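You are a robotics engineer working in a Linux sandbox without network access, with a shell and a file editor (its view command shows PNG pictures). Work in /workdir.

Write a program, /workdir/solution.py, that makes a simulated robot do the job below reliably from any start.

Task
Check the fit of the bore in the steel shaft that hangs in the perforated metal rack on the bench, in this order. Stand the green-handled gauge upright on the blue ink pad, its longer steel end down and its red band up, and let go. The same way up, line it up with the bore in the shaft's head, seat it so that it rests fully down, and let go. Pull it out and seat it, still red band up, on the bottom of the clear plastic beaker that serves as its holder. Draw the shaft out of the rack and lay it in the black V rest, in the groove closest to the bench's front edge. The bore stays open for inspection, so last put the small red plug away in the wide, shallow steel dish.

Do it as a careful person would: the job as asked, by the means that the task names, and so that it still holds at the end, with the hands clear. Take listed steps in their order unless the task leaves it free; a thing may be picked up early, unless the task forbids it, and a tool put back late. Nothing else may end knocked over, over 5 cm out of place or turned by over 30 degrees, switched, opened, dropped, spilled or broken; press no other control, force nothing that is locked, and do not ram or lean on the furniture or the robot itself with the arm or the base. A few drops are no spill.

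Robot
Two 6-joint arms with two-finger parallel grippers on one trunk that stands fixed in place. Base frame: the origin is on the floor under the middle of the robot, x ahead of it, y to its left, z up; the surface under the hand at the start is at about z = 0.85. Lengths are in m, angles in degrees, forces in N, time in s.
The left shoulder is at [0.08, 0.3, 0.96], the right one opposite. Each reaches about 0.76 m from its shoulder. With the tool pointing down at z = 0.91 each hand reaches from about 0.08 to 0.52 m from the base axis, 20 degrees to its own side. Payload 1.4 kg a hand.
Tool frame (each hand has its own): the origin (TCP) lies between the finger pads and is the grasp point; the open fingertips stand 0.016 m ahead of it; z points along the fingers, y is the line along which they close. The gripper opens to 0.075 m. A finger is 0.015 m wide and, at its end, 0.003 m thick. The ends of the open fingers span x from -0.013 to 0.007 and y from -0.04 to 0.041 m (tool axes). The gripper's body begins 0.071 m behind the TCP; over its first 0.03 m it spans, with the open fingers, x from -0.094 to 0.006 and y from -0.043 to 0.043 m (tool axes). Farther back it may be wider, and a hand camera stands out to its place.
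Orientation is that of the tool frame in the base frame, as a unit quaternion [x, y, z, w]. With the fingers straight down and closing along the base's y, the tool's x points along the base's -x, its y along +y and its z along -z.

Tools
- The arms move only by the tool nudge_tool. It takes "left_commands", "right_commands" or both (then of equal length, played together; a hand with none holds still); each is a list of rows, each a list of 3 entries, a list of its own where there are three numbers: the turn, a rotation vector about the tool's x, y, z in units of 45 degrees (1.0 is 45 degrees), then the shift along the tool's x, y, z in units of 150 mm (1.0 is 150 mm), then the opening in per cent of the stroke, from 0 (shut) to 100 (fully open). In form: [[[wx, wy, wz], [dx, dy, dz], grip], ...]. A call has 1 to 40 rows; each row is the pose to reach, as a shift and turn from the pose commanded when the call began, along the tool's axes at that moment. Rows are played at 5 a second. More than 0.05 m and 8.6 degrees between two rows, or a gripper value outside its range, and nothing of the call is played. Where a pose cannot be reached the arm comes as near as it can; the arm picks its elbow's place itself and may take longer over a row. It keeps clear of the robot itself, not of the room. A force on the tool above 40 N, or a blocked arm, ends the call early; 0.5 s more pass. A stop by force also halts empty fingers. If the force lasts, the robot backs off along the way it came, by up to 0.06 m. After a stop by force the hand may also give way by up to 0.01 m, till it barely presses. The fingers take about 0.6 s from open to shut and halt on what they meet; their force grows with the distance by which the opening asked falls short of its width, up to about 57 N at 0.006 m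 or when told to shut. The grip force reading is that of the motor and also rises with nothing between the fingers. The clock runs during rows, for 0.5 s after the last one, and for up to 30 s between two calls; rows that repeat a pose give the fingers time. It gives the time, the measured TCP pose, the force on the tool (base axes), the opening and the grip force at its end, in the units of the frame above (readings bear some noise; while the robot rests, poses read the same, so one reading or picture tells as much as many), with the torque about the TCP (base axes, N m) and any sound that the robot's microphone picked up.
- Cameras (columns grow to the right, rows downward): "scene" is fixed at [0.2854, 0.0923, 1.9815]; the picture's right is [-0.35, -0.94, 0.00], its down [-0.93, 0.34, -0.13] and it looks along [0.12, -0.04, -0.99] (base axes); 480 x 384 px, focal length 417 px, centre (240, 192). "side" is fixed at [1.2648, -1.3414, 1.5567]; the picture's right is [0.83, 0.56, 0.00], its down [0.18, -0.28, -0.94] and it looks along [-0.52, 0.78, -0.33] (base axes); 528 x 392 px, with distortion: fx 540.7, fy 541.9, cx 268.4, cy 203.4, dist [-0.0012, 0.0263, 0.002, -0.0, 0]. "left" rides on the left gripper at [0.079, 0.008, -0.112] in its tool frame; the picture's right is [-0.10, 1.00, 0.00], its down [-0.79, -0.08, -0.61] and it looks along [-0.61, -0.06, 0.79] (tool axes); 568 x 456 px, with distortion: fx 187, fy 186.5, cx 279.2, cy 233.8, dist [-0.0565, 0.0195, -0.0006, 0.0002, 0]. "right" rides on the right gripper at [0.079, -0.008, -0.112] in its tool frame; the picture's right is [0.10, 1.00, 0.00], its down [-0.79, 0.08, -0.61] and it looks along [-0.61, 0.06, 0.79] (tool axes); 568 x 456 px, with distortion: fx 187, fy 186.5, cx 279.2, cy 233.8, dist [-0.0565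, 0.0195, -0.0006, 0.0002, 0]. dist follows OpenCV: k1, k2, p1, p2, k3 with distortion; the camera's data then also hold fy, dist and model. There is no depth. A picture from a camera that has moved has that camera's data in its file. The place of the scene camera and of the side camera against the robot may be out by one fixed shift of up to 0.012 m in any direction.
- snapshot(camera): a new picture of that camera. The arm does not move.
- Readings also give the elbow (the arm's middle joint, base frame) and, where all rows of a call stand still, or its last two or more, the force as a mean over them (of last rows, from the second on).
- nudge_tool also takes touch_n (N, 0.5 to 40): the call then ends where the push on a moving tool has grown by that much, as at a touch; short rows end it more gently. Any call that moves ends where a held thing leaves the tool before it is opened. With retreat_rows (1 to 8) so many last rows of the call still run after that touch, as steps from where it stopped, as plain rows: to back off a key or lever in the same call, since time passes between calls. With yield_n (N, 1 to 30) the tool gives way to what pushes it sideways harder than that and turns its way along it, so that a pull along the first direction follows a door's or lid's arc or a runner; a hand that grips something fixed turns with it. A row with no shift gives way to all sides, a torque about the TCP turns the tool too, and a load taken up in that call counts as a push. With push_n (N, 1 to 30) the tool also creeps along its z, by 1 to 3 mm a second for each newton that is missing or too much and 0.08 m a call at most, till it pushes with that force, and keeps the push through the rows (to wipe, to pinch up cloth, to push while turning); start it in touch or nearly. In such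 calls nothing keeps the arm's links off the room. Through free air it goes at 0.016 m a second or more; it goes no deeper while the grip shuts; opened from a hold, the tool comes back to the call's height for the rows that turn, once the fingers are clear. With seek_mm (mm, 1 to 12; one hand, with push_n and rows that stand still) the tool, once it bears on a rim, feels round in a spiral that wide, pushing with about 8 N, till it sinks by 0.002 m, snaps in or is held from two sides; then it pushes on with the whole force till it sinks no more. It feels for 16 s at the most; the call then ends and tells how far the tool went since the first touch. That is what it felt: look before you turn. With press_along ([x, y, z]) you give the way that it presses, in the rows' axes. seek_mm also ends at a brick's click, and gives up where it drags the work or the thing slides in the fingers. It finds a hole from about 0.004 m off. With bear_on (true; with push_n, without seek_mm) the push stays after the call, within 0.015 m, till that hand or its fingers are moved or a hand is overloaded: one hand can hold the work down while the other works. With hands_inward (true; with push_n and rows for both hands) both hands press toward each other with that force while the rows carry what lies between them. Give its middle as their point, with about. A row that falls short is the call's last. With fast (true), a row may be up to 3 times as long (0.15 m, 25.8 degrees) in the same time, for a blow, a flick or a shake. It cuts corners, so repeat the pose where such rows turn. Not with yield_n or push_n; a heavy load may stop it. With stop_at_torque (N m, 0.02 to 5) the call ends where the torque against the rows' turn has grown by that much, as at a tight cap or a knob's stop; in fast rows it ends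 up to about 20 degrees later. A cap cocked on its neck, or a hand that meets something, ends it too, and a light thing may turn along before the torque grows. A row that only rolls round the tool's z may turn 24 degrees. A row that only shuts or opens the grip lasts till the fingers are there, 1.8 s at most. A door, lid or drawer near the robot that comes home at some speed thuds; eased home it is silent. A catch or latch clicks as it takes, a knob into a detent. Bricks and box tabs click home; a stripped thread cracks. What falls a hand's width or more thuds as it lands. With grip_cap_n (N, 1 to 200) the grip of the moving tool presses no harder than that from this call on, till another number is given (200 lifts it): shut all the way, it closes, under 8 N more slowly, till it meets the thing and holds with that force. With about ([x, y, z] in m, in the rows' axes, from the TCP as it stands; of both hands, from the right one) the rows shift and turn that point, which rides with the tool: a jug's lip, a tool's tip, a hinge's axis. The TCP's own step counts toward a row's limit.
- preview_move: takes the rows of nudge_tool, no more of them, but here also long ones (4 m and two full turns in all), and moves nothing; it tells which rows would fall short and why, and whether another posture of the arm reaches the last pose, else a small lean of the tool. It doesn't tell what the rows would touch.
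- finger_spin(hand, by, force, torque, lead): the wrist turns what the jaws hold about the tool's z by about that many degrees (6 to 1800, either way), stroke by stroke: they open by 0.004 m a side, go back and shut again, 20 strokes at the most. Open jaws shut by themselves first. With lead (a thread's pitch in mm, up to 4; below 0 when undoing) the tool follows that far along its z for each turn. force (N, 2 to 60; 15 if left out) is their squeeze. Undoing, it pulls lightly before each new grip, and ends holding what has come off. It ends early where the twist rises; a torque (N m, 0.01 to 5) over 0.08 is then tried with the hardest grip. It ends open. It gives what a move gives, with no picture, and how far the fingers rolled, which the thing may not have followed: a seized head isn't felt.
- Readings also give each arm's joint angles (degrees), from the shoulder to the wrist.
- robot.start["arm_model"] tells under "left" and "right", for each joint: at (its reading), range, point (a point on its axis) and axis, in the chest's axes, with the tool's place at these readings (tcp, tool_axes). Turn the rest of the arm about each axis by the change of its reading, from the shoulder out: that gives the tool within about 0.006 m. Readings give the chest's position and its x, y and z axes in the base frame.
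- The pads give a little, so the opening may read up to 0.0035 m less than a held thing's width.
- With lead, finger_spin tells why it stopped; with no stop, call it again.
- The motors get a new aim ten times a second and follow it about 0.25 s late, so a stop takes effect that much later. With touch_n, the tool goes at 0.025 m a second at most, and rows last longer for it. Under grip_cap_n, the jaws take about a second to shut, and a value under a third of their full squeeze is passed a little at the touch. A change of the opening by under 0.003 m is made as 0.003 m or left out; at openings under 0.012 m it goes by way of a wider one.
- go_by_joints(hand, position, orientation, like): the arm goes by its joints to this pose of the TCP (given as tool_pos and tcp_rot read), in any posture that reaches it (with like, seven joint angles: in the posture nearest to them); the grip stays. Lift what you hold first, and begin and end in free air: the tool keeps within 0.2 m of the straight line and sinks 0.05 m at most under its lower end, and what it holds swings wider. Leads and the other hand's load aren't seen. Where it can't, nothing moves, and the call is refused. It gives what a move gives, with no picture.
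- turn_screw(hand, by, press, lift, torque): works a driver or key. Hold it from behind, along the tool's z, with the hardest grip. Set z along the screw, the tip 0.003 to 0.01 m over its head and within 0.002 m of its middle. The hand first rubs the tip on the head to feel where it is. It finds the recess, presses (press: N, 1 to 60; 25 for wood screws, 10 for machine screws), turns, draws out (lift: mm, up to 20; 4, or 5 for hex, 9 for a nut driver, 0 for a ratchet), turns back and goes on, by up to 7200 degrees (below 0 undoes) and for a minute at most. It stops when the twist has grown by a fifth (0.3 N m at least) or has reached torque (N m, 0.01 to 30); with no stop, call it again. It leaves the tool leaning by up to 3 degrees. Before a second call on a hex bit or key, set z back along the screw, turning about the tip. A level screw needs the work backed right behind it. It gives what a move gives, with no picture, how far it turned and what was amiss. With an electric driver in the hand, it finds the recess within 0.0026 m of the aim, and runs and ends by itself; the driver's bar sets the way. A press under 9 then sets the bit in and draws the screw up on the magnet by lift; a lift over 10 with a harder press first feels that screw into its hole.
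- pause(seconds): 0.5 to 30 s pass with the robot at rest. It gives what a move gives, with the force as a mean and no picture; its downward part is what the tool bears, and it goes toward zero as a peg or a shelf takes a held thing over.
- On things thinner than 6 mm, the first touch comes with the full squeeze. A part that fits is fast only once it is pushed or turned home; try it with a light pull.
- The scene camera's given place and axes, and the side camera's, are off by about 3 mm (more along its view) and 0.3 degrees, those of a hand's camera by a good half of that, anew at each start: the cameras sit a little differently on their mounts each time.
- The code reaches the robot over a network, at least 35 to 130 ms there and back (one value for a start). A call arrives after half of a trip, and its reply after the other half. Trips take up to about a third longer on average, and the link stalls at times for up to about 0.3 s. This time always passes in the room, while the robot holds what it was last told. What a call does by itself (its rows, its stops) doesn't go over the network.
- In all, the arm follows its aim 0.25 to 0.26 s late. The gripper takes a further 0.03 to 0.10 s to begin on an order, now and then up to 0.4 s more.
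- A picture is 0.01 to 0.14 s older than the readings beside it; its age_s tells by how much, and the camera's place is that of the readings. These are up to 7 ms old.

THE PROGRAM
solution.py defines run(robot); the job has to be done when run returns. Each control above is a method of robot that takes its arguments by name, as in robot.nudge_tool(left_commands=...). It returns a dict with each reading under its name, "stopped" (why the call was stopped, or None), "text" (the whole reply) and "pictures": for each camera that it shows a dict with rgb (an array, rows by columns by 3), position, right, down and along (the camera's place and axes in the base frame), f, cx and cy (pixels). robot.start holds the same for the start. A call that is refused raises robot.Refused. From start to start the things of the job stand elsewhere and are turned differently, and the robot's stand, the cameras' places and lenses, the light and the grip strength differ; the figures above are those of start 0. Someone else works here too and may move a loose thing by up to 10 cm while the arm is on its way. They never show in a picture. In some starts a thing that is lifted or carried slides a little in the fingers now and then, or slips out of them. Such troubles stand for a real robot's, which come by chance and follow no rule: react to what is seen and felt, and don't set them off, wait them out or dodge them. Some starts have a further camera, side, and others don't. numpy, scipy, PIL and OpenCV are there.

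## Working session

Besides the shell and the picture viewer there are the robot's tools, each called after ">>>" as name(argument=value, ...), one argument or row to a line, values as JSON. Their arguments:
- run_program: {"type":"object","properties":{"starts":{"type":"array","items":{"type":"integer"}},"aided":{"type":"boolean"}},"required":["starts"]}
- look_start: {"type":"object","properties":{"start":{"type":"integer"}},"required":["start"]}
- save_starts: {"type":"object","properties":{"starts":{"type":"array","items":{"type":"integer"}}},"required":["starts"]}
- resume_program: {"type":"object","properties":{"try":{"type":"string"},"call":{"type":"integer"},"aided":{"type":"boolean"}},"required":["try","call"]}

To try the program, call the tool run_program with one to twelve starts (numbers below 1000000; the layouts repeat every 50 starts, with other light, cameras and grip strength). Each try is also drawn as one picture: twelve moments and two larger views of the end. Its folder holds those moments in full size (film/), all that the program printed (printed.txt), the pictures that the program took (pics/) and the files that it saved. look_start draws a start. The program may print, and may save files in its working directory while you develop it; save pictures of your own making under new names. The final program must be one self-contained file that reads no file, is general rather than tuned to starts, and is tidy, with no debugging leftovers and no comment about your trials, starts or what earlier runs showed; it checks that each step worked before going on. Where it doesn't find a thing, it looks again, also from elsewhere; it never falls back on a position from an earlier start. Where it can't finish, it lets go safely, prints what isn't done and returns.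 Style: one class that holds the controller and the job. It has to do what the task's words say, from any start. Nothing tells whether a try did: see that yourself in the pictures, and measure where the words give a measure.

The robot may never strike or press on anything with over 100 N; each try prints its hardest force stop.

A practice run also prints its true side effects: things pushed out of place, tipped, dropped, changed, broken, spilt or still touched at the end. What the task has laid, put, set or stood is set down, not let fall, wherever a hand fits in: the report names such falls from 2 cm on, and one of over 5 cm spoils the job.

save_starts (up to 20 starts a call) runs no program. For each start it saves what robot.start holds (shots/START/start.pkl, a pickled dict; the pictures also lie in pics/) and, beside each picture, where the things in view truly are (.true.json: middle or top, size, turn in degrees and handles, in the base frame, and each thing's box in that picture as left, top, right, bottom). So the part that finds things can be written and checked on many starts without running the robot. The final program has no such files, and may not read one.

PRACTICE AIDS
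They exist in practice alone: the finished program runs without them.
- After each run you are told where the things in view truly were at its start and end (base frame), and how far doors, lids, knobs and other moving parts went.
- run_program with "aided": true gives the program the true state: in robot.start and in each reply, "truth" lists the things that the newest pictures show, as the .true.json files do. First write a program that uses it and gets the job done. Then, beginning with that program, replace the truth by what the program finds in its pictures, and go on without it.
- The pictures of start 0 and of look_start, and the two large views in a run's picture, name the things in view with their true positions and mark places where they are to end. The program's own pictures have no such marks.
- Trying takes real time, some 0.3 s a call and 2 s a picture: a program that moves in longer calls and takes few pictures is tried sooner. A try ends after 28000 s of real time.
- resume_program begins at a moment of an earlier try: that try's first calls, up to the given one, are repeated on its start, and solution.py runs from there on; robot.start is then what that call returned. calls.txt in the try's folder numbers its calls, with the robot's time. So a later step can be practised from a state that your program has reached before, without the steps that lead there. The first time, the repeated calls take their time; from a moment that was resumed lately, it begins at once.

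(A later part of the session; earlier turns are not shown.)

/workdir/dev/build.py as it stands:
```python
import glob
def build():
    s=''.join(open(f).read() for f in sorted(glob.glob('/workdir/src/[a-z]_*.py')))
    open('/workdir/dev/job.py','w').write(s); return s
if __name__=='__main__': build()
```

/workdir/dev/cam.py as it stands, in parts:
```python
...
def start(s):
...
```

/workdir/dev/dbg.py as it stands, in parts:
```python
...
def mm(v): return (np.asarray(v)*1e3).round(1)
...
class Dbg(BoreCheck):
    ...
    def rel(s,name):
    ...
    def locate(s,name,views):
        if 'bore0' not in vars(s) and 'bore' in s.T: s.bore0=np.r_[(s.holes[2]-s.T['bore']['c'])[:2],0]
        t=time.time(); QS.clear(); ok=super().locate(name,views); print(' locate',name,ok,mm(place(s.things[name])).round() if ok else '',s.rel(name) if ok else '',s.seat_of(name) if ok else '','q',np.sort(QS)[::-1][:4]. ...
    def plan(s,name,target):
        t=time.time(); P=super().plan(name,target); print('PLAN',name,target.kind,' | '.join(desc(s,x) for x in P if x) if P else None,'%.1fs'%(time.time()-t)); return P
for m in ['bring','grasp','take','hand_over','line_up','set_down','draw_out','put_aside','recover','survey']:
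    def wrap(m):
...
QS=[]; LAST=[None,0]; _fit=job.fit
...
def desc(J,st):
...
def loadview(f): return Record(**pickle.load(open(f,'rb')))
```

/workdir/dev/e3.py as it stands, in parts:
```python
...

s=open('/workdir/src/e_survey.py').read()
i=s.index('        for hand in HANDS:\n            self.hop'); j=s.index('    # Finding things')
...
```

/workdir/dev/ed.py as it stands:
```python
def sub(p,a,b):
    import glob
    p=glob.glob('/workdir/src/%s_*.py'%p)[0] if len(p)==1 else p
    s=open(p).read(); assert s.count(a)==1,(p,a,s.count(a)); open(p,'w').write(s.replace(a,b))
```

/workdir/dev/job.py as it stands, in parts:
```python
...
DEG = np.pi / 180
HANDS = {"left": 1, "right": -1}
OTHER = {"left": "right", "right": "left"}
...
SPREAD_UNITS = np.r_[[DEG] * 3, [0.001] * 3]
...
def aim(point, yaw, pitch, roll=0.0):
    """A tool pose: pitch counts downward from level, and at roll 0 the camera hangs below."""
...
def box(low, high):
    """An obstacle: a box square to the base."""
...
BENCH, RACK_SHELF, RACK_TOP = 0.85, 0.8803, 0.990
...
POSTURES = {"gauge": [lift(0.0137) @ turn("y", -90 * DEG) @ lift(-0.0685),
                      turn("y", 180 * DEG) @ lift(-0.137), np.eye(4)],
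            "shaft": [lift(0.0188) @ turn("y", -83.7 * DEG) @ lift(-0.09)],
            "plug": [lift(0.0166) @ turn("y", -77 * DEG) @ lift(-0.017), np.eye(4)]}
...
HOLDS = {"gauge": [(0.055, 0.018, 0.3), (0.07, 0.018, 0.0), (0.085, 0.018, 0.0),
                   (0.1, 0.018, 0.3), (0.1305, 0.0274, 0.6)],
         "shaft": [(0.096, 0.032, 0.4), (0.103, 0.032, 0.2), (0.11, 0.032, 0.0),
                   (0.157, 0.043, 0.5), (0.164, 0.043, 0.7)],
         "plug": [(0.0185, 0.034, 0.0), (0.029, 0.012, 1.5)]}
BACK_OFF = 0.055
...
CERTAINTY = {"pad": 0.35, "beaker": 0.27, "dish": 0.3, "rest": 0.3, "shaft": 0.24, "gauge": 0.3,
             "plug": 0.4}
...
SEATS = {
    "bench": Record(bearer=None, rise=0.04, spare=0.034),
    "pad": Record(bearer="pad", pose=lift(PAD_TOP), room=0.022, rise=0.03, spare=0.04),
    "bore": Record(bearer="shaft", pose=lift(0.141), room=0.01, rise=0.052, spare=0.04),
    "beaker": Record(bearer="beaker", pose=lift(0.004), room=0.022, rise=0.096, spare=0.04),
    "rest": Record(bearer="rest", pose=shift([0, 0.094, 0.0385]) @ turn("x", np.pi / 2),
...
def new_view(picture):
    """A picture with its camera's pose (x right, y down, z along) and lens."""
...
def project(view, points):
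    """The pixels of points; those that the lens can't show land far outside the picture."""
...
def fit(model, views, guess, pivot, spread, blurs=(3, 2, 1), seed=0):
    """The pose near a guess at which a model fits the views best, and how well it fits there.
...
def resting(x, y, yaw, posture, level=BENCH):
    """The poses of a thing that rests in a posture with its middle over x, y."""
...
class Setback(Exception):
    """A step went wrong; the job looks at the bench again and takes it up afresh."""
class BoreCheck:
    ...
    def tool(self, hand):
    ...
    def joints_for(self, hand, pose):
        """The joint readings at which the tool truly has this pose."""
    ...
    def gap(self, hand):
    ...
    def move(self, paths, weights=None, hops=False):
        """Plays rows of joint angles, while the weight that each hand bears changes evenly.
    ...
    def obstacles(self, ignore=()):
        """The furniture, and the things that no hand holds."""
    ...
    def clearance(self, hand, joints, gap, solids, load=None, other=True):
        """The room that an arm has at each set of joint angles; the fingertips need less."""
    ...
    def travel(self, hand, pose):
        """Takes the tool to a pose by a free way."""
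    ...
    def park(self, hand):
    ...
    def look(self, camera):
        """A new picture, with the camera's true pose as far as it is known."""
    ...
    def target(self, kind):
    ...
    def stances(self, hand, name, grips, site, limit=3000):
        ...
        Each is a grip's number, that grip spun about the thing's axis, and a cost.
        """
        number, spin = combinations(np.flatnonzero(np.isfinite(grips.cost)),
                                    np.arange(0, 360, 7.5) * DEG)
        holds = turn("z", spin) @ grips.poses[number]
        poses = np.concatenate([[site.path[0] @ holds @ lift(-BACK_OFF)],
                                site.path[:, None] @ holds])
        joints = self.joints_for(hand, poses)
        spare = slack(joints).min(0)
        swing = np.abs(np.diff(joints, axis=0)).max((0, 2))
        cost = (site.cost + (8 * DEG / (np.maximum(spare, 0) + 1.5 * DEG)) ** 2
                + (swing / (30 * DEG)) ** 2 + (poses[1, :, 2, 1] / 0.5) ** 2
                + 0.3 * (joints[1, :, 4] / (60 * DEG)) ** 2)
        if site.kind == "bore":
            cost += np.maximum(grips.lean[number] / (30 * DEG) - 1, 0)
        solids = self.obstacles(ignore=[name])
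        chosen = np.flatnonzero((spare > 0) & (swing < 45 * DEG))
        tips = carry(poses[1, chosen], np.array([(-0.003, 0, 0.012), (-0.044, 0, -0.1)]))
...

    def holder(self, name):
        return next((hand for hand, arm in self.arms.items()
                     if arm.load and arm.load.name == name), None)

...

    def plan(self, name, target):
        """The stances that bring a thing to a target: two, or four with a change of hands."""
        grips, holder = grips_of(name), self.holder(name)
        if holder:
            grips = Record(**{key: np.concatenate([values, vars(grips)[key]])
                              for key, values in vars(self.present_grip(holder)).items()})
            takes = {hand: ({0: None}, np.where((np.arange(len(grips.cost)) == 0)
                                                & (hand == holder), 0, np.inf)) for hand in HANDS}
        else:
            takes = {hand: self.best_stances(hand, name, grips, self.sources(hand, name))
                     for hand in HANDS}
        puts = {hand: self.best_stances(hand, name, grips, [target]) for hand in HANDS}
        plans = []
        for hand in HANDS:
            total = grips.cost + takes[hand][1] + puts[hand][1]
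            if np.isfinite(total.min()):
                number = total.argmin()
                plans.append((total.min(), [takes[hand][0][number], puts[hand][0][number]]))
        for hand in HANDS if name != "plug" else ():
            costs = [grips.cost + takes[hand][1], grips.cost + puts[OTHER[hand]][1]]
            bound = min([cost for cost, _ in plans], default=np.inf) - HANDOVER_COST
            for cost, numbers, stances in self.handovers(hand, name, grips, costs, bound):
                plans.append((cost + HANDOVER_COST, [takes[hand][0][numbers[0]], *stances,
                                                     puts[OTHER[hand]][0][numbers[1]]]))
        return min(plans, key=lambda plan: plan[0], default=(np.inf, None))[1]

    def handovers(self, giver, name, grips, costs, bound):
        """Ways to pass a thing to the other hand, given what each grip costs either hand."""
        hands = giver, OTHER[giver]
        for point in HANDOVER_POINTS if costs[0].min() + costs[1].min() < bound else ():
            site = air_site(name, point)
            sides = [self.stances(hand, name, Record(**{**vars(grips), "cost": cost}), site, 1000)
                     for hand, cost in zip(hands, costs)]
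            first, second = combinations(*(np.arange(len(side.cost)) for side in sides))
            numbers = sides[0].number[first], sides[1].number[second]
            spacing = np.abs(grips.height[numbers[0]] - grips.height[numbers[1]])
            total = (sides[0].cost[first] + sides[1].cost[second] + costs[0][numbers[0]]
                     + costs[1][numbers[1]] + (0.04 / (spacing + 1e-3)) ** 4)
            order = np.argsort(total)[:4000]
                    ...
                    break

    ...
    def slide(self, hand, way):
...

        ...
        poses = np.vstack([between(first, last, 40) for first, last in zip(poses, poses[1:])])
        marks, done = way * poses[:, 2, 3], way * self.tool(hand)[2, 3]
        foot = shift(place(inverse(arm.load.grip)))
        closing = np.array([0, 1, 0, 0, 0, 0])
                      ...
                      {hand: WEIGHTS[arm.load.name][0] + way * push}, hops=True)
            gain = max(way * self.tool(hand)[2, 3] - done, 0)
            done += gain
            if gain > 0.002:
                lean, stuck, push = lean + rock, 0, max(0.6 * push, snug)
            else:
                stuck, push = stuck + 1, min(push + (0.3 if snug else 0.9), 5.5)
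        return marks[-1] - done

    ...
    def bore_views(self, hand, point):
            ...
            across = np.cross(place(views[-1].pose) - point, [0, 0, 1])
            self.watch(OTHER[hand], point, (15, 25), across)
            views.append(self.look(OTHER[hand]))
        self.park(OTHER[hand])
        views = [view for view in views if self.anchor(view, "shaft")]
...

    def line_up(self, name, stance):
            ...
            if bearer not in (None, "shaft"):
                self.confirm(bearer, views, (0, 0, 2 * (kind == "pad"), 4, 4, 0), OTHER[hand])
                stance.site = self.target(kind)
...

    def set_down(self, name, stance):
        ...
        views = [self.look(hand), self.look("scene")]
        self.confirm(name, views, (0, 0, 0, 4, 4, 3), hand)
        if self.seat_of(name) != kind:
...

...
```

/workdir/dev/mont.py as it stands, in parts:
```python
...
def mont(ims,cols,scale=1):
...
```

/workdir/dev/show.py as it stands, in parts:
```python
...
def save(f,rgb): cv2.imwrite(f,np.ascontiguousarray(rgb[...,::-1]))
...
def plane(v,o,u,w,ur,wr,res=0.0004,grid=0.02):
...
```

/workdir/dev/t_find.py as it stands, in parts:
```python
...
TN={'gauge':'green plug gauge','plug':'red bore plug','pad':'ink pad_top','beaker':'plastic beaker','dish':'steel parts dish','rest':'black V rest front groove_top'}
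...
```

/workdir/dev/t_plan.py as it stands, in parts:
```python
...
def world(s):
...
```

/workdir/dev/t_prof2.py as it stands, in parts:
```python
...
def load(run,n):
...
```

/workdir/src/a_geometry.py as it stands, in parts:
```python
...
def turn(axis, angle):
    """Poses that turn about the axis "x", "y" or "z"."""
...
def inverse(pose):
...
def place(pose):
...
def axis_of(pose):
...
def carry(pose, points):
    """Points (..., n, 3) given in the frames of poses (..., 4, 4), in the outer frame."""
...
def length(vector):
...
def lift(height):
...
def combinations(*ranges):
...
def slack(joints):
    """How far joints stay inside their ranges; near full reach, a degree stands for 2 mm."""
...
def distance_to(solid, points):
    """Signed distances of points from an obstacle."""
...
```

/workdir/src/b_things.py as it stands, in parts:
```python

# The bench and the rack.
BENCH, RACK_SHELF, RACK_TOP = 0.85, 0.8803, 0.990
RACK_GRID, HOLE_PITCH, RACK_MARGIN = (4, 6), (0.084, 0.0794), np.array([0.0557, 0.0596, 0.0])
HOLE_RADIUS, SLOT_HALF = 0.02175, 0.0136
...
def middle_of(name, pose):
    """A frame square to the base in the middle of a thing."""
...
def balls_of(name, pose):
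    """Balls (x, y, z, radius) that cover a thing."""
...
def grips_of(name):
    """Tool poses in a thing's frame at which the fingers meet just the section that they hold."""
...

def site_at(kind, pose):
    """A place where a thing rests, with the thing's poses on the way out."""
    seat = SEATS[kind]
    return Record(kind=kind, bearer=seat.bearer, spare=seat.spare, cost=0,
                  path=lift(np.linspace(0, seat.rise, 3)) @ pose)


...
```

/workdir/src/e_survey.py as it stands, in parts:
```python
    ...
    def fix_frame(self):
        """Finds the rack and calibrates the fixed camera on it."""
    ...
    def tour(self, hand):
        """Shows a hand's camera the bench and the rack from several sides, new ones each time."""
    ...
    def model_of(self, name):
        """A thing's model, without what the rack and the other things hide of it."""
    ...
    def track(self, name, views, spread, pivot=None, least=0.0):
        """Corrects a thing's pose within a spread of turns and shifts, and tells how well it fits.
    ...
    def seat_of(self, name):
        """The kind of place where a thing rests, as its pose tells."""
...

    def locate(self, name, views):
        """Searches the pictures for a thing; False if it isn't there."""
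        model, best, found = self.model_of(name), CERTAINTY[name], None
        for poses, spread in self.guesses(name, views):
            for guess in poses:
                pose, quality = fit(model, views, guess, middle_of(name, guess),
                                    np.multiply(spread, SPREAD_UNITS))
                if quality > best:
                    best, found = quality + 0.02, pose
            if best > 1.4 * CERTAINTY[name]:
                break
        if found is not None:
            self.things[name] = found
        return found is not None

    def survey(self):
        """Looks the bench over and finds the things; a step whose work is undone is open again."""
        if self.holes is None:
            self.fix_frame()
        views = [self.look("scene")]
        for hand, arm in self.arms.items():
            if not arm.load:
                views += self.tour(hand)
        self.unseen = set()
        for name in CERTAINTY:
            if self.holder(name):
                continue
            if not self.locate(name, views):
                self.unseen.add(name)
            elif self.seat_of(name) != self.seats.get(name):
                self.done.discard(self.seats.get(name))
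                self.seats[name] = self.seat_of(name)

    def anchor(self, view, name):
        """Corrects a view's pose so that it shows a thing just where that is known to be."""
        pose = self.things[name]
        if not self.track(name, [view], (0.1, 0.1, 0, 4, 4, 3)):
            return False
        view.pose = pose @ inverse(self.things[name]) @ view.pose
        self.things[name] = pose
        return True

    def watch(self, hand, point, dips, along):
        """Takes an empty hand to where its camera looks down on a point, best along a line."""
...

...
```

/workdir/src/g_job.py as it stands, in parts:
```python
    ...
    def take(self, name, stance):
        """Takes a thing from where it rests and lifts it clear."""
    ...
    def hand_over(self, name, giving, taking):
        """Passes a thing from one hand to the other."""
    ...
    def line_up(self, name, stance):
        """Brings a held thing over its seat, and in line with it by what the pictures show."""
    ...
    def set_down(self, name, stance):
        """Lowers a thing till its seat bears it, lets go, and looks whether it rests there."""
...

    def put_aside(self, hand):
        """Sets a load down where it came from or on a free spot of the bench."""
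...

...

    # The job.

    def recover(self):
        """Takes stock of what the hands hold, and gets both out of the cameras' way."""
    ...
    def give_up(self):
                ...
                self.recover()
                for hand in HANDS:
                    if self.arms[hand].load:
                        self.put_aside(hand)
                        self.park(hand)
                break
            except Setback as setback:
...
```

```bash
cd /workdir/dev; cat t_plan.py sum_plan.py; ls ../shots | wc -l; ls ../shots/0; cat t_find.py | head -50
```

```text
from show import *
from cam import start
from t_find import TN as TN2
def world(s):
    d,T=start(s)
    class R: start=d
    J=BoreCheck(R); b=T['bore']['c']
    grid=np.c_[tuple(combinations(range(4),range(6)))]*HOLE_PITCH; J.holes=np.c_[grid-grid[2]+b[:2],np.full(24,RACK_TOP)]
    for n,k in TN2.items():
        if k in T:
            c=T[k]['c']; J.things[n]=resting(n,c[0],c[1],T[k]['yaw']*DEG if n=='pad' else 0); J.seats[n]='bench'
        else: print('missing',s,n)
    J.things['shaft']=shift([b[0],b[1],0.858]); J.seats['shaft']='rack'; return J
def desc(J,st):
    p=st.site.path[0]@st.hold; P=np.concatenate([[p@lift(-BACK_OFF)],st.site.path@st.hold]); q=J.joints_for(st.hand,P); pitch=np.arcsin(-p[2,2])
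    name=J.now; room=J.clearance(st.hand,q[[0,1,-1]],st.gap,J.obstacles([name]),other=False).min()
    return '%s:%-6s g%3.0f l%4.0f p%3.0f s%2.0f r%2.0f'%(st.hand[0],st.site.kind,1e3*st.hold[2,3],st.lean/DEG,pitch/DEG,slack(q).min()/DEG,room*1e3)
if __name__=='__main__':
  for s in eval(sys.argv[1]):
    J=world(s); th=J.things
    for name,kind,_ in STEPS:
        J.now=name; tg=J.target(kind); P=J.plan(name,tg)
        print('%2d'%s,name[0],' | '.join(desc(J,x) for x in P) if P else kind+' NONE', P[0].site.cost if P and name=='shaft' else '',flush=True)
        th[name]=tg.path[0]; J.seats[name]=kind
import re,numpy as np
L=[l for l in open('/tmp/p.txt') if l.startswith('   ')]
for k in range(5):
    R=L[k::5]; c=np.array([float(l.split()[0]) for l in R]); print(k,'air',sum('air' in l for l in R),np.percentile(c[np.isfinite(c)],[0,50,90,100]))
    for i in np.argsort(-c)[:4]: print('    ',i,R[i].rstrip())
50
pics
start.pkl
from show import *
from cam import start
TN={'gauge':'green plug gauge','plug':'red bore plug','pad':'ink pad_top','beaker':'plastic beaker','dish':'steel parts dish','rest':'black V rest front groove_top'}
MID={'gauge':0.0685}
def screens(holes):
    low,high=holes.min(0)-RACK_MARGIN,holes.max(0)+RACK_MARGIN
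    return [box((low[0],low[1],0),high)]
def find(name,views,holes,low=(0.3,-0.65),high=(0.8,0.55)):
    model=thing_model(name,screens(holes)); R=[]
    for x,y,yaw in scour(name,views,low,high):
        sp=np.array([0,0,10*DEG if name in('gauge','pad') else 0,0.004,0.004,0])
        R.append(fit(model,views,resting(name,x,y,yaw),shift([x,y,BENCH]),sp))
    R.sort(key=lambda r:-r[1]); return R,model
def overlay(views,model,pose,s=3,half=50):
    ims=[]
    for v in views:
        T=model(v,pose); c=project(v,carry(pose,np.array([[0,0,0.03]])))[0]
        if not(0<c[0]<v.rgb.shape[1] and 0<c[1]<v.rgb.shape[0]): continue
        im=canvas(v,s)
        for t in T:
            if len(t.points): dots(im,trace(t,pose[None])[0],s,(0,255,0) if t.directions is not None else (255,255,0),0.8)
        im=cv2.getRectSubPix(im,(2*half*s,2*half*s),tuple(float(a) for a in c*s)); ims.append(im if v.camera=='scene' else np.ascontiguousarray(im[::-1,::-1]))
    return ims
if __name__=='__main__':
  for run in sys.argv[1:]:
    V=[Record(**d) for d in pickle.load(open('/workdir/v/cal_%s.pkl'%run,'rb'))]; holes=V[0].holes; T=V[-1].T; o=holes[2]-T['bore']['c']; o[2]=0; ims=[]
    print(run)
    for name in TN:
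        t=time.time(); R,model=find(name,V,holes); pose=R[0][0]; c=carry(pose,np.array([[0,0,MID.get(name,0)]]))[0]
        p2,q2=fit(model,V,pose,shift(c),np.array([0,0,2*DEG*(name in('gauge','pad')),.003,.003,.003]))
        print('  %-7s'%name,'q',np.round([r[1] for r in R],2),'err',mm(c-T[TN[name]]['c']-o)[:2],'free dz',mm(place(p2)-place(pose)),'yaw',dg(np.arctan2(*pose[1::-1,2 if name=='gauge' else 0])),T[TN[name]]['yaw'],'%.1fs'%(time.time()-t))
        o_=overlay(V,model,pose,2,55); ims+=(o_+[o_[0]*0]*8)[:8]
    save('/workdir/v/a.png',mont(ims,8))
```

```bash
cd /workdir/dev; export OMP_NUM_THREADS=1; python - <<'EOF'
from ed import sub
import re
s=open('/workdir/src/e_survey.py').read()
a=s.index('    def locate(self'); b=s.index('    def anchor(self')
s=s[:a]+'''    def locate(self, name, views):
        """Searches the pictures for a thing: its likeliest pose, and whether that is sure."""
        model, best, found = self.model_of(name), 0.0, None
        for poses, spread in self.guesses(name, views):
            for guess in poses:
                pose, quality = fit(model, views, guess, middle_of(name, guess),
                                    np.multiply(spread, SPREAD_UNITS))
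                if quality > best + 0.02:
                    best, found = quality, pose
            if best > 1.3 * CERTAINTY[name]:
                break
        return found, best > 1.3 * CERTAINTY[name]

    def survey(self):
        """Looks the bench over and finds the things; a step whose work is undone is open again."""
        if self.holes is None:
            self.fix_frame()
        views, doubts = [self.look("scene")], {}
        for hand, arm in self.arms.items():
            if not arm.load:
                views += self.tour(hand)
        loose = [name for name in CERTAINTY if not self.holder(name)]
        for name in loose:
            pose, sure = self.locate(name, views)
            if sure:
                self.things[name] = pose
            else:
                doubts[name] = [guess for guess in (self.things.get(name), pose) if guess is not None]
        self.unseen = set(doubts)
        for name, guesses in doubts.items():
            for self.things[name] in guesses:
                lying = abs(self.things[name][2, 2]) < 0.5
                if self.look_closer(name, (0, 0, 3 * (lying or name == "pad"), 4, 4, lying)):
                    self.unseen.remove(name)
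                    break
            else:
                self.things.update({name: guess for guess in guesses[:1]})
        for name in set(loose) - self.unseen:
            if self.seat_of(name) != self.seats.get(name):
                self.done.discard(self.seats.get(name))
                self.seats[name] = self.seat_of(name)

'''+s[b:]
a=s.index('    def watch(self')
s=s[:a]+'''    def watch(self, hand, point, dips, along, floor=BENCH):
        """Pictures a point from above with an empty hand, best along a line; [] if it can't."""
        yaw, dip, far, roll, aside = combinations(
            np.arange(-150, 151, 10) * DEG, np.multiply(dips, DEG),
            (0.12, 0.15, 0.2, 0.27, 0.35, 0.45), np.arange(-180, 1, 30) * DEG,
            (-32 * DEG, -18 * DEG))
        cameras = aim(point, yaw, dip, roll) @ lift(-far) @ turn("x", aside)
        poses = cameras @ inverse(self.arms[hand].mount)
        joints = self.joints_for(hand, poses)
        merit = np.abs(axis_of(aim(point, yaw, 0)) @ along) / length(along) - 2 * far
        order = np.argsort(-merit)
        order = order[slack(joints[order]) > 4 * DEG]
        solids = self.obstacles() + [box((-2, -2, 0), (2, 2, floor))]
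        room = self.clearance(hand, joints[order], self.gap(hand), solids, other="laden")
        if not (room > 0.035).any():
            return []
        self.travel(hand, poses[order[room > 0.035][0]])
        self.move({hand: [self.arms[hand].aim]})
        return [self.look(hand)]

    def look_closer(self, name, spread):
        """Whether an empty hand, the nearer one first, finds a thing where it should be."""
        point = place(middle_of(name, self.things[name]))
        for hand in sorted(HANDS, key=lambda hand: -HANDS[hand] * point[1]):
            if not self.arms[hand].load:
                if not self.arms[OTHER[hand]].load:
                    self.park(OTHER[hand])
                views = self.watch(hand, point, (35, 50, 65), point - place(self.arms[hand].foot),
                                   BENCH + 0.13)
                self.park(hand)
                if views and self.track(name, views, spread):
                    return True
        return False

    def confirm(self, name, views, spread):
        """Finds a thing where it should be; if the views don't show it, a hand looks closer."""
        if not (self.track(name, views, spread) or self.look_closer(name, spread)):
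            raise Setback(f"the {name} isn't where it should be")
'''
open('/workdir/src/e_survey.py','w').write(s)
sub('g','''            self.watch(OTHER[hand], point, (15, 25), across)
            views.append(self.look(OTHER[hand]))
''','''            views += self.watch(OTHER[hand], point, (15, 25), across)
''')
sub('g','''(0, 0, 2 * (kind == "pad"), 4, 4, 0), OTHER[hand])''','''(0, 0, 2 * (kind == "pad"), 4, 4, 0))''')
sub('g','''(0, 0, 0, 4, 4, 3), hand)''','''(0, 0, 0, 4, 4, 3))''')
sub('g','''        marks, done = way * poses[:, 2, 3], way * self.tool(hand)[2, 3]
''','''        marks = way * poses[:, 2, 3]
        done = farthest = way * self.tool(hand)[2, 3]
''')
sub('g','''            gain = max(way * self.tool(hand)[2, 3] - done, 0)
            done += gain
            if gain > 0.002:
                lean, stuck, push = lean + rock, 0, max(0.6 * push, snug)
            else:
                stuck, push = stuck + 1, min(push + (0.3 if snug else 0.9), 5.5)
''','''            done = way * self.tool(hand)[2, 3]
            if done > farthest + 0.002:
                lean, stuck, push = lean + rock, 0, max(0.6 * push, snug)
            else:
                stuck, push = stuck + 1, min(push + (0.3 if snug else 0.9), 5.5)
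            farthest = max(farthest, done)
''')
EOF
python build.py; python - <<'EOF'
import re
s=open('t_plan.py').read()
s=s.replace("from t_find import TN as TN2","TN2={k:v for k,v in TN.items() if k!='shaft'}")
s=s.replace("J.things[n]=resting(n,c[0],c[1],T[k]['yaw']*DEG if n=='pad' else 0)","J.things[n]=resting(c[0],c[1],T[k]['yaw']*DEG*(n=='pad') if n!='gauge' else GY(T[k]),POSTURES['gauge'][0] if n=='gauge' else np.eye(4))")
s=s.replace("def world(s):","def GY(t): return t['yaw']*DEG\ndef world(s):")
open('t_plan.py','w').write(s)
EOF
python - <<'EOF'
from t_plan import *
for s,run in ((0,'031_start0'),(3,'031_start3'),(5,'031_start5'),(12,'031_start12')):
    d,T=start(s); import glob; v=loadview(sorted(glob.glob('/workdir/runs/%s/v009*'%run))[0]); p=v.things['gauge']
    J=world(s); print(T['green plug gauge']['yaw'],axis_of(p).round(2),axis_of(J.things['gauge']).round(2))
EOF
```

```text
-90.0 [-1.  0. -0.] [-0.  1.  0.]
-90.0 [ 0.01 -0.    1.  ] [-0.  1.  0.]
-90.0 [-1.  0.  0.] [-0.  1.  0.]
-90.0 [ 0.01 -0.    1.  ] [-0.  1.  0.]
```

```bash
cd /workdir/dev; export OMP_NUM_THREADS=1; sed -i "s/return t\['yaw'\]\*DEG/return (t['yaw']+90)*DEG/" t_plan.py; time python t_plan.py 'range(50)' > /tmp/p.txt; grep -c . /tmp/p.txt; grep NONE /tmp/p.txt; echo; python - <<'EOF'
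import re
L=open('/tmp/p.txt').read().splitlines()
for k,nm in enumerate(['pad','bore','beaker','rest','dish']):
    R=L[k::5]; print(nm,'handovers',sum('air' in l for l in R))
    rows=[]
    for l in R:
        sl=[int(x) for x in re.findall(r' s *(-?\d+)',l[4:])]; rm=[int(x) for x in re.findall(r' r *(\d+)',l[4:])]
        if sl: rows.append((min(sl),min(rm),l))
    print('  slack',sorted(r[0] for r in rows)[:25]); print('  room',sorted(r[1] for r in rows)[:25])
    for r in sorted(rows)[:3]: print('    ',r[2])
EOF
```

```text
250
28 s rest NONE 
47 p dish NONE 

pad handovers 3
  slack [10, 11, 14, 14, 14, 14, 14, 14, 15, 15, 15, 15, 16, 16, 17, 17, 17, 17, 17, 17, 17, 17, 17, 17, 17]
  room [10, 10, 10, 10, 10, 10, 10, 10, 10, 10, 10, 10, 10, 10, 10, 10, 10, 10, 10, 10, 10, 10, 10, 10, 10]
     28 g r:bench  g 91 l 160 p 70 s17 r12 | r:pad    g 91 l 160 p 20 s10 r41 
     15 g r:bench  g 92 l 150 p 60 s47 r10 | r:pad    g 92 l 150 p 30 s11 r25 
      8 g r:bench  g 77 l 150 p 60 s52 r10 | r:pad    g 77 l 150 p 30 s14 r46 
bore handovers 13
  slack [5, 5, 5, 6, 7, 8, 9, 10, 10, 11, 11, 11, 11, 11, 11, 11, 11, 11, 11, 11, 11, 11, 12, 12, 12]
  room [9, 10, 10, 11, 11, 12, 12, 13, 13, 13, 14, 16, 16, 17, 20, 20, 20, 20, 20, 26, 26, 26, 26, 26, 26]
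     20 g l:pad    g128 l   0 p -0 s 5 r10 | l:bore   g128 l   0 p -0 s32 r54 
     12 g r:pad    g128 l   0 p -0 s26 r33 | r:bore   g128 l   0 p -0 s 5 r60 
     15 g r:pad    g128 l   0 p -0 s26 r33 | r:bore   g128 l   0 p -0 s 5 r60 
beaker handovers 2
  slack [5, 5, 6, 6, 6, 6, 6, 7, 8, 9, 10, 10, 11, 11, 11, 11, 11, 11, 12, 12, 14, 14, 14, 16, 17]
  room [11, 17, 18, 20, 20, 20, 20, 20, 21, 22, 22, 22, 23, 23, 23, 23, 23, 23, 23, 23, 23, 23, 23, 23, 23]
     12 g r:bore   g128 l   0 p -0 s 5 r60 | r:beaker g128 l   0 p -0 s23 r23 
     15 g r:bore   g128 l   0 p -0 s 5 r60 | r:beaker g128 l   0 p -0 s 9 r24 
      6 g l:bore   g128 l   0 p -0 s 6 r57 | l:beaker g128 l   0 p -0 s29 r23 
rest handovers 49
  slack [10, 10, 10, 10, 10, 10, 10, 10, 10, 10, 10, 11, 11, 11, 11, 11, 11, 13, 13, 13, 13, 13, 16, 16, 16]
  room [11, 14, 14, 14, 15, 15, 15, 15, 15, 16, 16, 16, 16, 16, 16, 16, 16, 18, 18, 18, 18, 18, 18, 20, 21]
     43 s l:rack   g161 l  10 p 10 s27 r28 | l:air    g161 l  10 p 10 s43 r59 | r:air    g101 l 150 p 30 s11 r71 | r:rest   g101 l 150 p 49 s10 r11 0.25
     12 s l:rack   g161 l   0 p -0 s21 r21 | l:air    g161 l   0 p -0 s48 r62 | r:air    g 92 l -10 p-10 s24 r71 | r:rest   g 92 l -10 p 59 s10 r16 0.25
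     15 s l:rack   g161 l   0 p -0 s21 r21 | l:air    g161 l   0 p -0 s48 r62 | r:air    g 92 l -10 p-10 s24 r71 | r:rest   g 92 l -10 p 59 s10 r16 0.25
dish handovers 0
  slack [1, 10, 19, 22, 22, 22, 22, 23, 24, 24, 24, 25, 25, 25, 25, 25, 25, 25, 26, 26, 27, 27, 28, 28, 30]
  room [8, 10, 10, 10, 10, 12, 12, 12, 12, 13, 13, 13, 14, 14, 14, 14, 14, 14, 14, 14, 14, 14, 14, 14, 14]
     38 p l:bench  g 21 l  40 p 40 s 1 r13 | l:dish   g 21 l  40 p 40 s53 r16 
     42 p l:bench  g 20 l  50 p 50 s10 r12 | l:dish   g 20 l  50 p 50 s26 r21 
      8 p l:bench  g 21 l  70 p 70 s19 r16 | l:dish   g 21 l  70 p 70 s44 r31 
real	5m38.726s
user	5m26.767s
sys	0m10.086s
```

```bash
cd /workdir/dev; export OMP_NUM_THREADS=1; python - <<'EOF'
from t_plan import *
ims=[]
for s in (28,47,38):
    d,T=start(s); J=world(s)
    print(s,{k:mm(place(p))[:2].round().tolist() for k,p in J.things.items()},'rack front',mm(J.holes[0,0]-0.057), 'y',mm(J.holes[[0,5],1]))
    v=new_view(d['pictures']['scene']); v.camera='scene'
    ims.append(plane(v,(0,0,0.87),(0,-1,0),(1,0,0),(-0.35,0.5),(0.28,0.85),res=0.0014,grid=0.1))
save('/workdir/v/a.png',mont(ims,3))
EOF
```

```text
28 {'gauge': [516.0, 30.0], 'plug': [560.0, 88.0], 'pad': [378.0, -260.0], 'beaker': [530.0, -251.0], 'dish': [443.0, 400.0], 'rest': [610.0, -250.0], 'shaft': [650.0, 82.0]} rack front 593.0 y [-76.8 320.2]
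47 {'gauge': [616.0, -20.0], 'plug': [680.0, -71.0], 'pad': [448.0, -391.0], 'beaker': [489.0, -116.0], 'dish': [591.0, 338.0], 'rest': [710.0, -300.0], 'shaft': [750.0, 32.0]} rack front 693.0 y [-126.8  270.2]
38 {'gauge': [616.0, -20.0], 'plug': [649.0, -36.0], 'pad': [466.0, -321.0], 'beaker': [488.0, -155.0], 'dish': [553.0, 253.0], 'rest': [710.0, -300.0], 'shaft': [750.0, 32.0]} rack front 693.0 y [-126.8  270.2]
```

View /workdir/v/a.png

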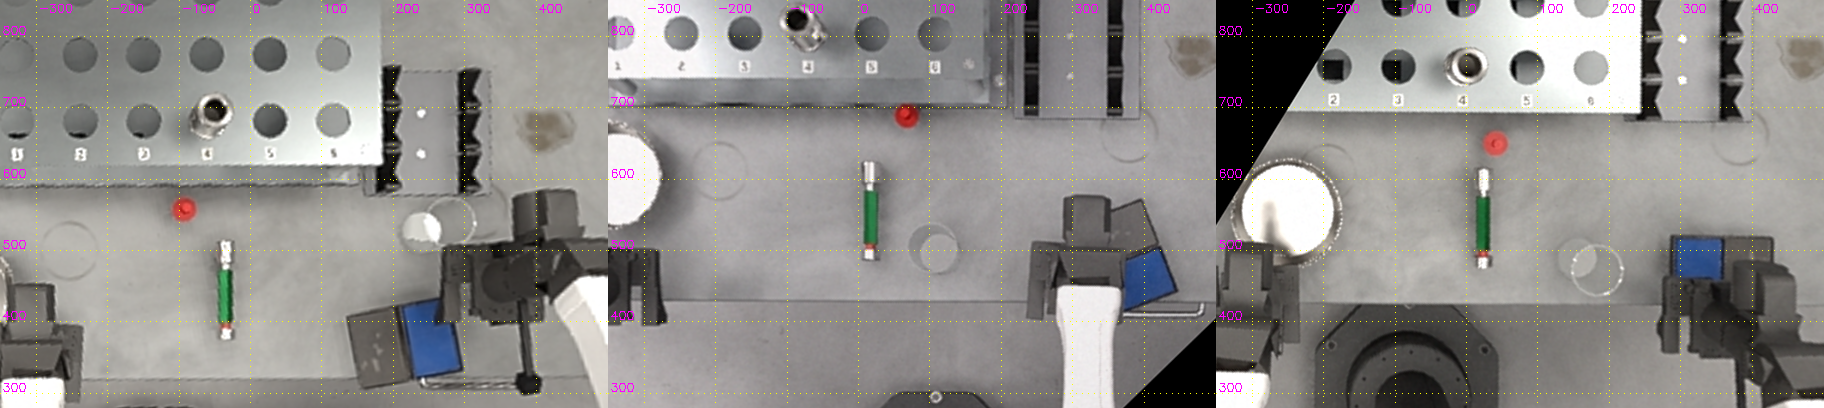

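```bash
cd /workdir/dev; export OMP_NUM_THREADS=1; cat > t_28.py <<'EOF'
from t_plan import *
J=world(int(sys.argv[1])); J.things['gauge']=J.target('beaker').path[0]; g=grips_of('shaft'); site=J.target('rest'); solids=J.obstacles(['shaft'])
rows=[]
for i in range(len(g.cost)):
    holds=turn('z',np.arange(0,360,2.5)*DEG)@g.poses[i]
    P=np.concatenate([[site.path[0]@holds@lift(-BACK_OFF)],site.path[:,None]@holds]); q=J.joints_for('right',P); sp=slack(q).min(0)
    ok=np.flatnonzero(sp>3*DEG)
    if not len(ok): continue
    r=np.array([J.clearance('right',q[k,ok],g.width[i]+0.016,solids,other=False) for k in (0,1,-1)]); j=r.min(0).argmax(); p=P[1,ok[j]]
    rows.append((r.min(0)[j],g.height[i],g.lean[i]/DEG,np.arcsin(-p[2,2])/DEG,sp[ok[j]]/DEG,r[:,j]))
seen=set()
for r in sorted(rows,key=lambda r:-r[0]):
    if (r[1],r[2]) in seen: continue
    seen.add((r[1],r[2]))
    if sum(k[0]==r[1] for k in seen)<4: print('room %.0f g%.0f l%.0f p%.0f s%.0f'%(r[0]*1e3,r[1]*1e3,*r[2:5]),mm(r[5]))
EOF
python t_28.py 28; grep " s " /tmp/p.txt | sed 's/.*| r:rest//' | sort | uniq -c | sort -rn | head -30
```

```text
room -6 g103 l170 p70 s6 [-6.2 -5.5 -2.4]
room -7 g96 l150 p56 s7 [-0.1 -6.8 -4.6]
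room -7 g96 l10 p70 s7 [-0.  -7.2  1.9]
room -8 g96 l170 p70 s6 [-7.9 -5.5 -3. ]
room -9 g103 l160 p64 s7 [-6.9 -8.7 -5.2]
room -10 g103 l0 p72 s7 [-9.5 -5.3 -1.2]
room -10 g110 l180 p72 s4 [-9.9 -5.3 -2.4]
room -13 g164 l-30 p56 s6 [-12.3 -12.7  15.5]
room -13 g164 l160 p64 s5 [ 28.2 -12.8  12.1]
room -14 g164 l150 p54 s7 [ 50.7 -13.6  25.1]
room -15 g157 l0 p72 s5 [ 37.6 -14.5  39.2]
room -15 g157 l180 p72 s6 [-11.5 -14.5  -9.5]
room -16 g157 l-10 p70 s6 [ 15.9 -15.6  28.7]
     11    g 93 l   0 p 67 s17 r22 0.0
      5    g 99 l -10 p 59 s10 r18 0.25
      5    g 93 l   0 p 67 s18 r22 0.0
      4    g100 l -10 p 59 s32 r16 0.25
      4    g 93 l   0 p 67 s13 r22 0.25
      3    g 93 l -10 p 59 s11 r14 0.25
      2    g 93 l   0 p 75 s20 r15 0.0
      2    g 93 l   0 p 67 s16 r22 0.0
      2    g 92 l -10 p 59 s10 r16 0.25
      2    g 92 l -10 p 44 s19 r21 0.25
      1 40 g l:bore   g128 l   0 p -0 s 6 r57 | l:beaker g128 l   0 p -0 s21 r24 
      1 38 p l:bench  g 21 l  40 p 40 s 1 r13 | l:dish   g 21 l  40 p 40 s53 r16 
      1 30 g l:pad    g128 l   0 p -0 s 6 r12 | l:bore   g128 l   0 p -0 s33 r57 
      1 28 s rest NONE 
      1 28 g l:bore   g128 l   0 p -0 s33 r57 | l:beaker g128 l   0 p -0 s 9 r18 
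      1 25 g l:bore   g128 l   0 p -0 s 6 r57 | l:beaker g128 l   0 p -0 s27 r23 
      1 23 g r:pad    g128 l   0 p -0 s 7 r33 | r:bore   g128 l   0 p -0 s19 r51 
      1 20 g l:pad    g128 l   0 p -0 s 5 r10 | l:bore   g128 l   0 p -0 s32 r54 
      1 18 g r:bore   g127 l  10 p 10 s21 r57 | r:beaker g127 l  10 p 10 s 7 r36 
      1 15 g r:pad    g128 l   0 p -0 s26 r33 | r:bore   g128 l   0 p -0 s 5 r60 
      1 15 g r:bore   g128 l   0 p -0 s 5 r60 | r:beaker g128 l   0 p -0 s 9 r24 
      1 13 g l:bore   g128 l   0 p -0 s 6 r57 | l:beaker g128 l   0 p -0 s28 r24 
      1 12 g r:pad    g128 l   0 p -0 s26 r33 | r:bore   g128 l   0 p -0 s 5 r60 
      1 12 g r:bore   g128 l   0 p -0 s 5 r60 | r:beaker g128 l   0 p -0 s23 r23 
      1  7 g r:pad    g128 l   0 p -0 s 8 r34 | r:bore   g128 l   0 p -0 s11 r49 
      1  6 g l:bore   g128 l   0 p -0 s 6 r57 | l:beaker g128 l   0 p -0 s29 r23 
      1  3 g r:pad    g 82 l  10 p 10 s 9 r11 | r:bore   g 82 l  10 p 10 s18 r50 
      1  3 g l:bore   g128 l   0 p -0 s16 r51 | l:beaker g128 l   0 p -0 s 8 r11 
      1  2 g l:bore   g128 l   0 p -0 s 6 r57 | l:beaker g128 l   0 p -0 s32 r24 
      1    g101 l 150 p 53 s18 r15 0.0
```

```bash
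cd /workdir/dev; export OMP_NUM_THREADS=1; python - <<'EOF'
from ed import sub
sub('f','''        spare = slack(joints).min(0)
''','''        spare = slack(joints).min(0) - 3 * DEG
''')
sub('f','''    def plan(self, name, target):
        """The stances that bring a thing to a target: two, or four with a change of hands."""''','''    def plan(self, name, targets):
        """The stances that bring a thing to a target: two, or four with a change of hands."""''')
sub('f','''grips, [target]) for hand''','''grips, targets) for hand''')
sub('f','''    def handovers(self''','''    def plan_aside(self, name):
        """The stances that bring a thing to a free spot of the bench, or back where it was."""
        holder, solids = self.holder(name), self.obstacles(ignore=[name])[1:]
        edge = self.holes[0, 0] - BENCH_FRONT
        source = self.arms[holder].load.source if holder else None
        for posture in POSTURES[name][-1], POSTURES[name][0]:
            x, y, yaw = combinations(edge + np.arange(0.06, 0.26, 0.03), np.arange(-15, 16) * 0.03,
                                     np.arange(1 if posture[2, 2] > 0.5 else 4) * 90 * DEG)
            poses = resting(x, y, yaw, posture)
            points = carry(poses, balls_of(name, np.eye(4))[:, :3])
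            room = np.min([distance_to(solid, points) for solid in solids]
                          + [points[..., 0] - edge], (0, 2))
            cost = (np.hypot(x - 0.4, y) / 0.3) ** 2 + (0.06 / np.maximum(room, 0.01)) ** 2
            sites = [site_at("bench", poses[k], cost[k]) for k in np.argsort(cost)
                     if room[k] > 0.04][:120:8]
            stances = self.plan(name, sites + [source] * bool(source and source.kind == "pad"))
            if stances:
                return stances
        raise Setback(f"there is no room to put the {name} aside")

    def handovers(self''')
sub('b','''def site_at(kind, pose):''','''def site_at(kind, pose, cost=0.0):''')
sub('b','''spare=seat.spare, cost=0,
                  path=lift(np''','''spare=seat.spare, cost=cost,
                  path=lift(np''')
sub('b','''BENCH, RACK_SHELF, RACK_TOP = 0.85, 0.8803, 0.990
''','''BENCH, RACK_SHELF, RACK_TOP, BENCH_FRONT = 0.85, 0.8803, 0.990, 0.34
''')
sub('b','''# The bench and the rack.''','''# The bench and the rack; the bench's front edge is measured from the first row of holes.''')
s=open('/workdir/src/g_job.py').read()
a=s.index('    def put_aside(self'); b=s.index('    # The job.')
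s=s[:a]+'''    def advance(self, name, stances):
        """Does the next part of a plan."""
        if not self.holder(name):
            self.take(name, stances[0])
        elif len(stances) == 4:
            self.hand_over(name, *stances[1:3])
        else:
            self.line_up(name, stances[1])
            self.set_down(name, stances[1])

    def bring(self, name, kind):
        """Brings a thing to a seat; where no grip serves both ends, it is put down on the way."""
        for thing in {name, SEATS[kind].bearer} & self.unseen:
            raise Setback(f"the {thing} isn't seen")
        for _ in range(7):
            if not self.serves(name, self.target(kind)):
                break
            self.advance(name, self.plan(name, [self.target(kind)]) or self.plan_aside(name))
            if self.seats[name] == kind:
                return
        raise Setback(f"no grip serves to bring the {name} there")

'''+s[b:]
s=s.replace('''                for hand in HANDS:
                    if self.arms[hand].load:
                        self.put_aside(hand)
                        self.park(hand)
                break''','''                for name in filter(self.holder, HOLDS):
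                    while self.holder(name):
                        self.advance(name, self.plan_aside(name))
                    self.recover()
                break''')
open('/workdir/src/g_job.py','w').write(s)
sub('f','''    def holder(self''','''    def serves(self, name, site):
        """Whether any grip of either hand can serve a site."""
        return any(len(self.stances(hand, name, grips_of(name), site).cost) for hand in HANDS)

    def holder(self''')
sub('dbg.py',"""    def plan(s,name,target):
        t=time.time(); P=super().plan(name,target); print('PLAN',name,target.kind,""","""    def plan(s,name,target):
        t=time.time(); P=super().plan(name,target); print('PLAN',name,target[0].kind if target else '-',""")
sub('dbg.py',"'put_aside','recover'","'look_closer','recover'")
sub('dbg.py',"""t=time.time(); QS.clear(); ok=super().locate(name,views); print(' locate',name,ok,mm(place(s.things[name])).round() if ok else '',s.rel(name) if ok else '',s.seat_of(name) if ok else '','q',np.sort(QS)[::-1][:4].round(2),'n',len(QS),'%.0fs'%(time.time()-t)); return ok""",
"""t=time.time(); QS.clear(); p,ok=super().locate(name,views); old=dict(s.things)
        if p is not None: s.things[name]=p; print(' locate',name,ok,mm(place(p)).round(),s.rel(name),s.seat_of(name),'q',np.sort(QS)[::-1][:4].round(2),'n',len(QS),'%.0fs'%(time.time()-t))
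        s.things=old; return p,ok""")
sub('t_plan.py',"P=J.plan(name,tg)\n","P=J.plan(name,[tg])\n        if not P and J.serves(name,tg):\n            t=time.time(); P=J.plan_aside(name); print('#  relay',' | '.join(desc(J,x) for x in P),mm(place(P[-1].site.path[0])),'%.1fs'%(time.time()-t)); th[name]=P[-1].site.path[0]; P=J.plan(name,[tg])\n")
EOF
python build.py; time python t_plan.py '[12,15,20,38,47,6]'
```

```text
12 g r:bench  g 77 l 150 p 60 s41 r10 | r:pad    g 77 l 150 p 30 s14 r48 
12 g r:pad    g128 l  40 p 40 s50 r110 | r:air    g128 l  40 p 40 s30 r60 | l:air    g 66 l -10 p-10 s23 r37 | l:bore   g 66 l -10 p-10 s18 r27 
12 g l:bore   g 66 l -10 p-10 s18 r27 | l:air    g 66 l -10 p-10 s24 r65 | r:air    g126 l  30 p 30 s31 r47 | r:beaker g126 l  30 p 30 s46 r59 
12 s l:rack   g161 l   0 p -0 s21 r21 | l:air    g161 l   0 p -0 s48 r62 | r:air    g 93 l -10 p-10 s25 r70 | r:rest   g 93 l -10 p 51 s25 r16 0.25
12 p l:bench  g 20 l  50 p 50 s39 r14 | l:dish   g 20 l  50 p 50 s60 r21 
15 g r:bench  g 77 l 150 p 60 s41 r10 | r:pad    g 77 l 150 p 30 s13 r18 
15 g r:pad    g126 l  30 p 30 s59 r95 | r:air    g126 l  30 p 30 s47 r71 | l:air    g 66 l -10 p-10 s23 r37 | l:bore   g 66 l -10 p-10 s18 r27 
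15 g l:bore   g 66 l -10 p-10 s18 r27 | l:air    g 66 l -10 p-10 s23 r37 | r:air    g128 l  40 p 40 s30 r60 | r:beaker g128 l  40 p 40 s40 r66 
15 s l:rack   g161 l   0 p -0 s21 r21 | l:air    g161 l   0 p -0 s48 r62 | r:air    g 93 l -10 p-10 s25 r70 | r:rest   g 93 l -10 p 51 s25 r16 0.25
15 p l:bench  g 19 l  40 p 40 s25 r10 | l:dish   g 19 l  40 p 40 s40 r16 
20 g r:bench  g 62 l 150 p 60 s23 r10 | r:pad    g 62 l 150 p 30 s25 r33 
20 g r:pad    g126 l  30 p 30 s28 r97 | r:air    g126 l  30 p 30 s31 r47 | l:air    g 67 l -10 p-10 s25 r64 | l:bore   g 67 l -10 p-10 s28 r27 
20 g l:bore   g128 l   0 p -0 s30 r51 | l:beaker g128 l   0 p -0 s28 r23 
20 s l:rack   g161 l  10 p 10 s18 r28 | l:air    g161 l  10 p 10 s44 r90 | r:air    g 93 l   0 p -0 s44 r28 | r:rest   g 93 l   0 p 67 s18 r22 0.0
20 p l:bench  g 20 l  50 p 50 s59 r14 | l:dish   g 20 l  50 p 50 s27 r21 
38 g r:bench  g 92 l 150 p 60 s14 r10 | r:pad    g 92 l 150 p 30 s22 r57 
38 g r:pad    g126 l  30 p 30 s37 r99 | r:air    g126 l  30 p 30 s32 r38 | l:air    g 51 l -10 p-10 s22 r64 | l:bore   g 51 l -10 p-10 s10 r20 
38 g l:bore   g 51 l -10 p-10 s10 r20 | l:air    g 51 l -10 p-10 s22 r64 | r:air    g126 l  30 p 30 s32 r38 | r:beaker g126 l  30 p 30 s40 r59 
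38 s l:rack   g161 l   0 p -0 s10 r21 | l:air    g161 l   0 p -0 s48 r63 | r:air    g 92 l -10 p-10 s24 r69 | r:rest   g 92 l -10 p 44 s19 r21 0.25
#  relay r:bench  g 21 l  40 p 40 s15 r13 | r:bench  g 21 l  40 p 40 s59 r13 [530.   0. 850.] 3.5s
38 p l:bench  g 20 l  50 p 50 s37 r14 | l:dish   g 20 l  50 p 50 s61 r21 
47 g r:bench  g 92 l 150 p 60 s14 r10 | r:pad    g 92 l 150 p 30 s24 r46 
47 g r:pad    g126 l  30 p 30 s36 r76 | r:air    g126 l  30 p 30 s32 r38 | l:air    g 51 l -10 p-10 s22 r64 | l:bore   g 51 l -10 p-10 s10 r20 
47 g l:bore   g 51 l -10 p-10 s10 r20 | l:air    g 51 l -10 p-10 s22 r64 | r:air    g126 l  30 p 30 s32 r38 | r:beaker g126 l  30 p 30 s44 r53 
47 s l:rack   g161 l   0 p -0 s10 r21 | l:air    g161 l   0 p -0 s48 r63 | r:air    g 92 l -10 p-10 s24 r57 | r:rest   g 92 l -10 p 44 s19 r21 0.25Traceback (most recent call last):
  File "/workdir/dev/t_plan.py", line 25, in <module>
    t=time.time(); P=J.plan_aside(name); print('#  relay',' | '.join(desc(J,x) for x in P),mm(place(P[-1].site.path[0])),'%.1fs'%(time.time()-t)); th[name]=P[-1].site.path[0]; P=J.plan(name,[tg])
                     ~~~~~~~~~~~~^^^^^^
  File "/workdir/dev/job.py", line 1373, in plan_aside
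    raise Setback(f"there is no room to put the {name} aside")
job.Setback: there is no room to put the plug aside

real	0m42.998s
user	0m41.557s
sys	0m1.305s
```

```bash
cd /workdir/dev; export OMP_NUM_THREADS=1; python - <<'EOF'
from ed import sub
sub('b','(-0.004, 0.0, 0.004, 0.008))','(-0.004, 0.0, 0.004, 0.008, 0.011))')
EOF
python build.py; cat > t_47.py <<'EOF'
from t_plan import *
J=world(int(sys.argv[1])); g=grips_of('plug'); site=site_at('bench',J.things['plug']); solids=J.obstacles(['plug','gauge'])
rows=[]
for i in range(len(g.cost)):
    holds=turn('z',np.arange(0,360,2.5)*DEG)@g.poses[i]
    P=np.concatenate([[site.path[0]@holds@lift(-BACK_OFF)],site.path[:,None]@holds]); q=J.joints_for('right',P); sp=slack(q).min(0)
    ok=np.flatnonzero(sp>3*DEG)
    if not len(ok): continue
    r=np.array([J.clearance('right',q[k,ok],min(g.width[i]+0.034,0.075),solids,other=False) for k in (0,1,-1)]); j=r.min(0).argmax(); p=P[1,ok[j]]
    rows.append((r.min(0)[j],g.height[i],g.lean[i]/DEG,np.arctan2(p[1,2],p[0,2])/DEG,sp[ok[j]]/DEG,r[:,j],mm(place(p))))
for r in sorted(rows,key=lambda r:-r[0])[:8]: print('room %.0f g%.0f l%.0f yaw%.0f s%.0f'%(r[0]*1e3,r[1]*1e3,*r[2:5]),mm(r[5]),r[6])
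EOF
python t_47.py 47; python t_plan.py '[47]' 2>&1 | tail -2; python - <<'EOF'
from t_plan import *
d,T=start(47); print(T['red bore plug'], T['bore']); ims=[]
for c in d['pictures']:
    v=new_view(d['pictures'][c]); p=project(v,T['red bore plug']['c'][None])[0]; print(c,p)
    if 0<p[0]<v.rgb.shape[1] and 0<p[1]<v.rgb.shape[0]: ims.append(cv2.resize(cv2.getRectSubPix(v.rgb,(70,70),tuple(map(float,p))),None,fx=7,fy=7,interpolation=cv2.INTER_CUBIC))
save('/workdir/v/a.png',np.hstack(ims))
EOF
```

```text
room 1 g18 l40 yaw-3 s3 [0.9 6.7 6.7] [669.7 -70.5 873.3]
room -8 g18 l40 yaw0 s4 [-8.2  2.1  2.1] [671.9 -71.  871.3]
room -14 g18 l30 yaw-5 s19 [ 11.2 -13.6  10.8] [669.  -70.  871.4]
room -15 g18 l30 yaw0 s22 [ -6.7 -15.1   1.8] [671.6 -71.  869.9]
room -17 g18 l30 yaw2 s22 [-16.2 -17.1  -4.3] [675.  -71.2 867.9]
room -17 g18 l40 yaw2 s4 [-17.2  -3.   -3. ] [675.  -71.2 868.8]
room -19 g18 l30 yaw-3 s18 [  0.2 -19.1 -15.8] [678.5 -70.9 865.9]
room -22 g18 l30 yaw0 s18 [ -8.8 -22.2 -22.2] [682.  -71.  863.9]
    raise Setback(f"there is no room to put the {name} aside")
job.Setback: there is no room to put the plug aside
{'name': 'red bore plug', 'centre': [0.68, -0.071, 0.867], 'size': [0.034, 0.034, 0.034], 'yaw': 166.0, 'tilt': 0, 'foot_top_z': [0.85, 0.884], 'box': [105, 333, 128, 354], 'c': array([ 0.68 , -0.071,  0.867])} {'name': 'shaft bore at A4', 'top': [0.75, 0.032, 0.999], 'size': [0.028, 0.028], 'yaw': -90.0, 'c': array([0.75 , 0.032, 0.999])}
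scene [265.372  180.7156]
right [385.5454 350.7611]
left [105.0621 354.5732]
side [371.7436 267.5218]
```

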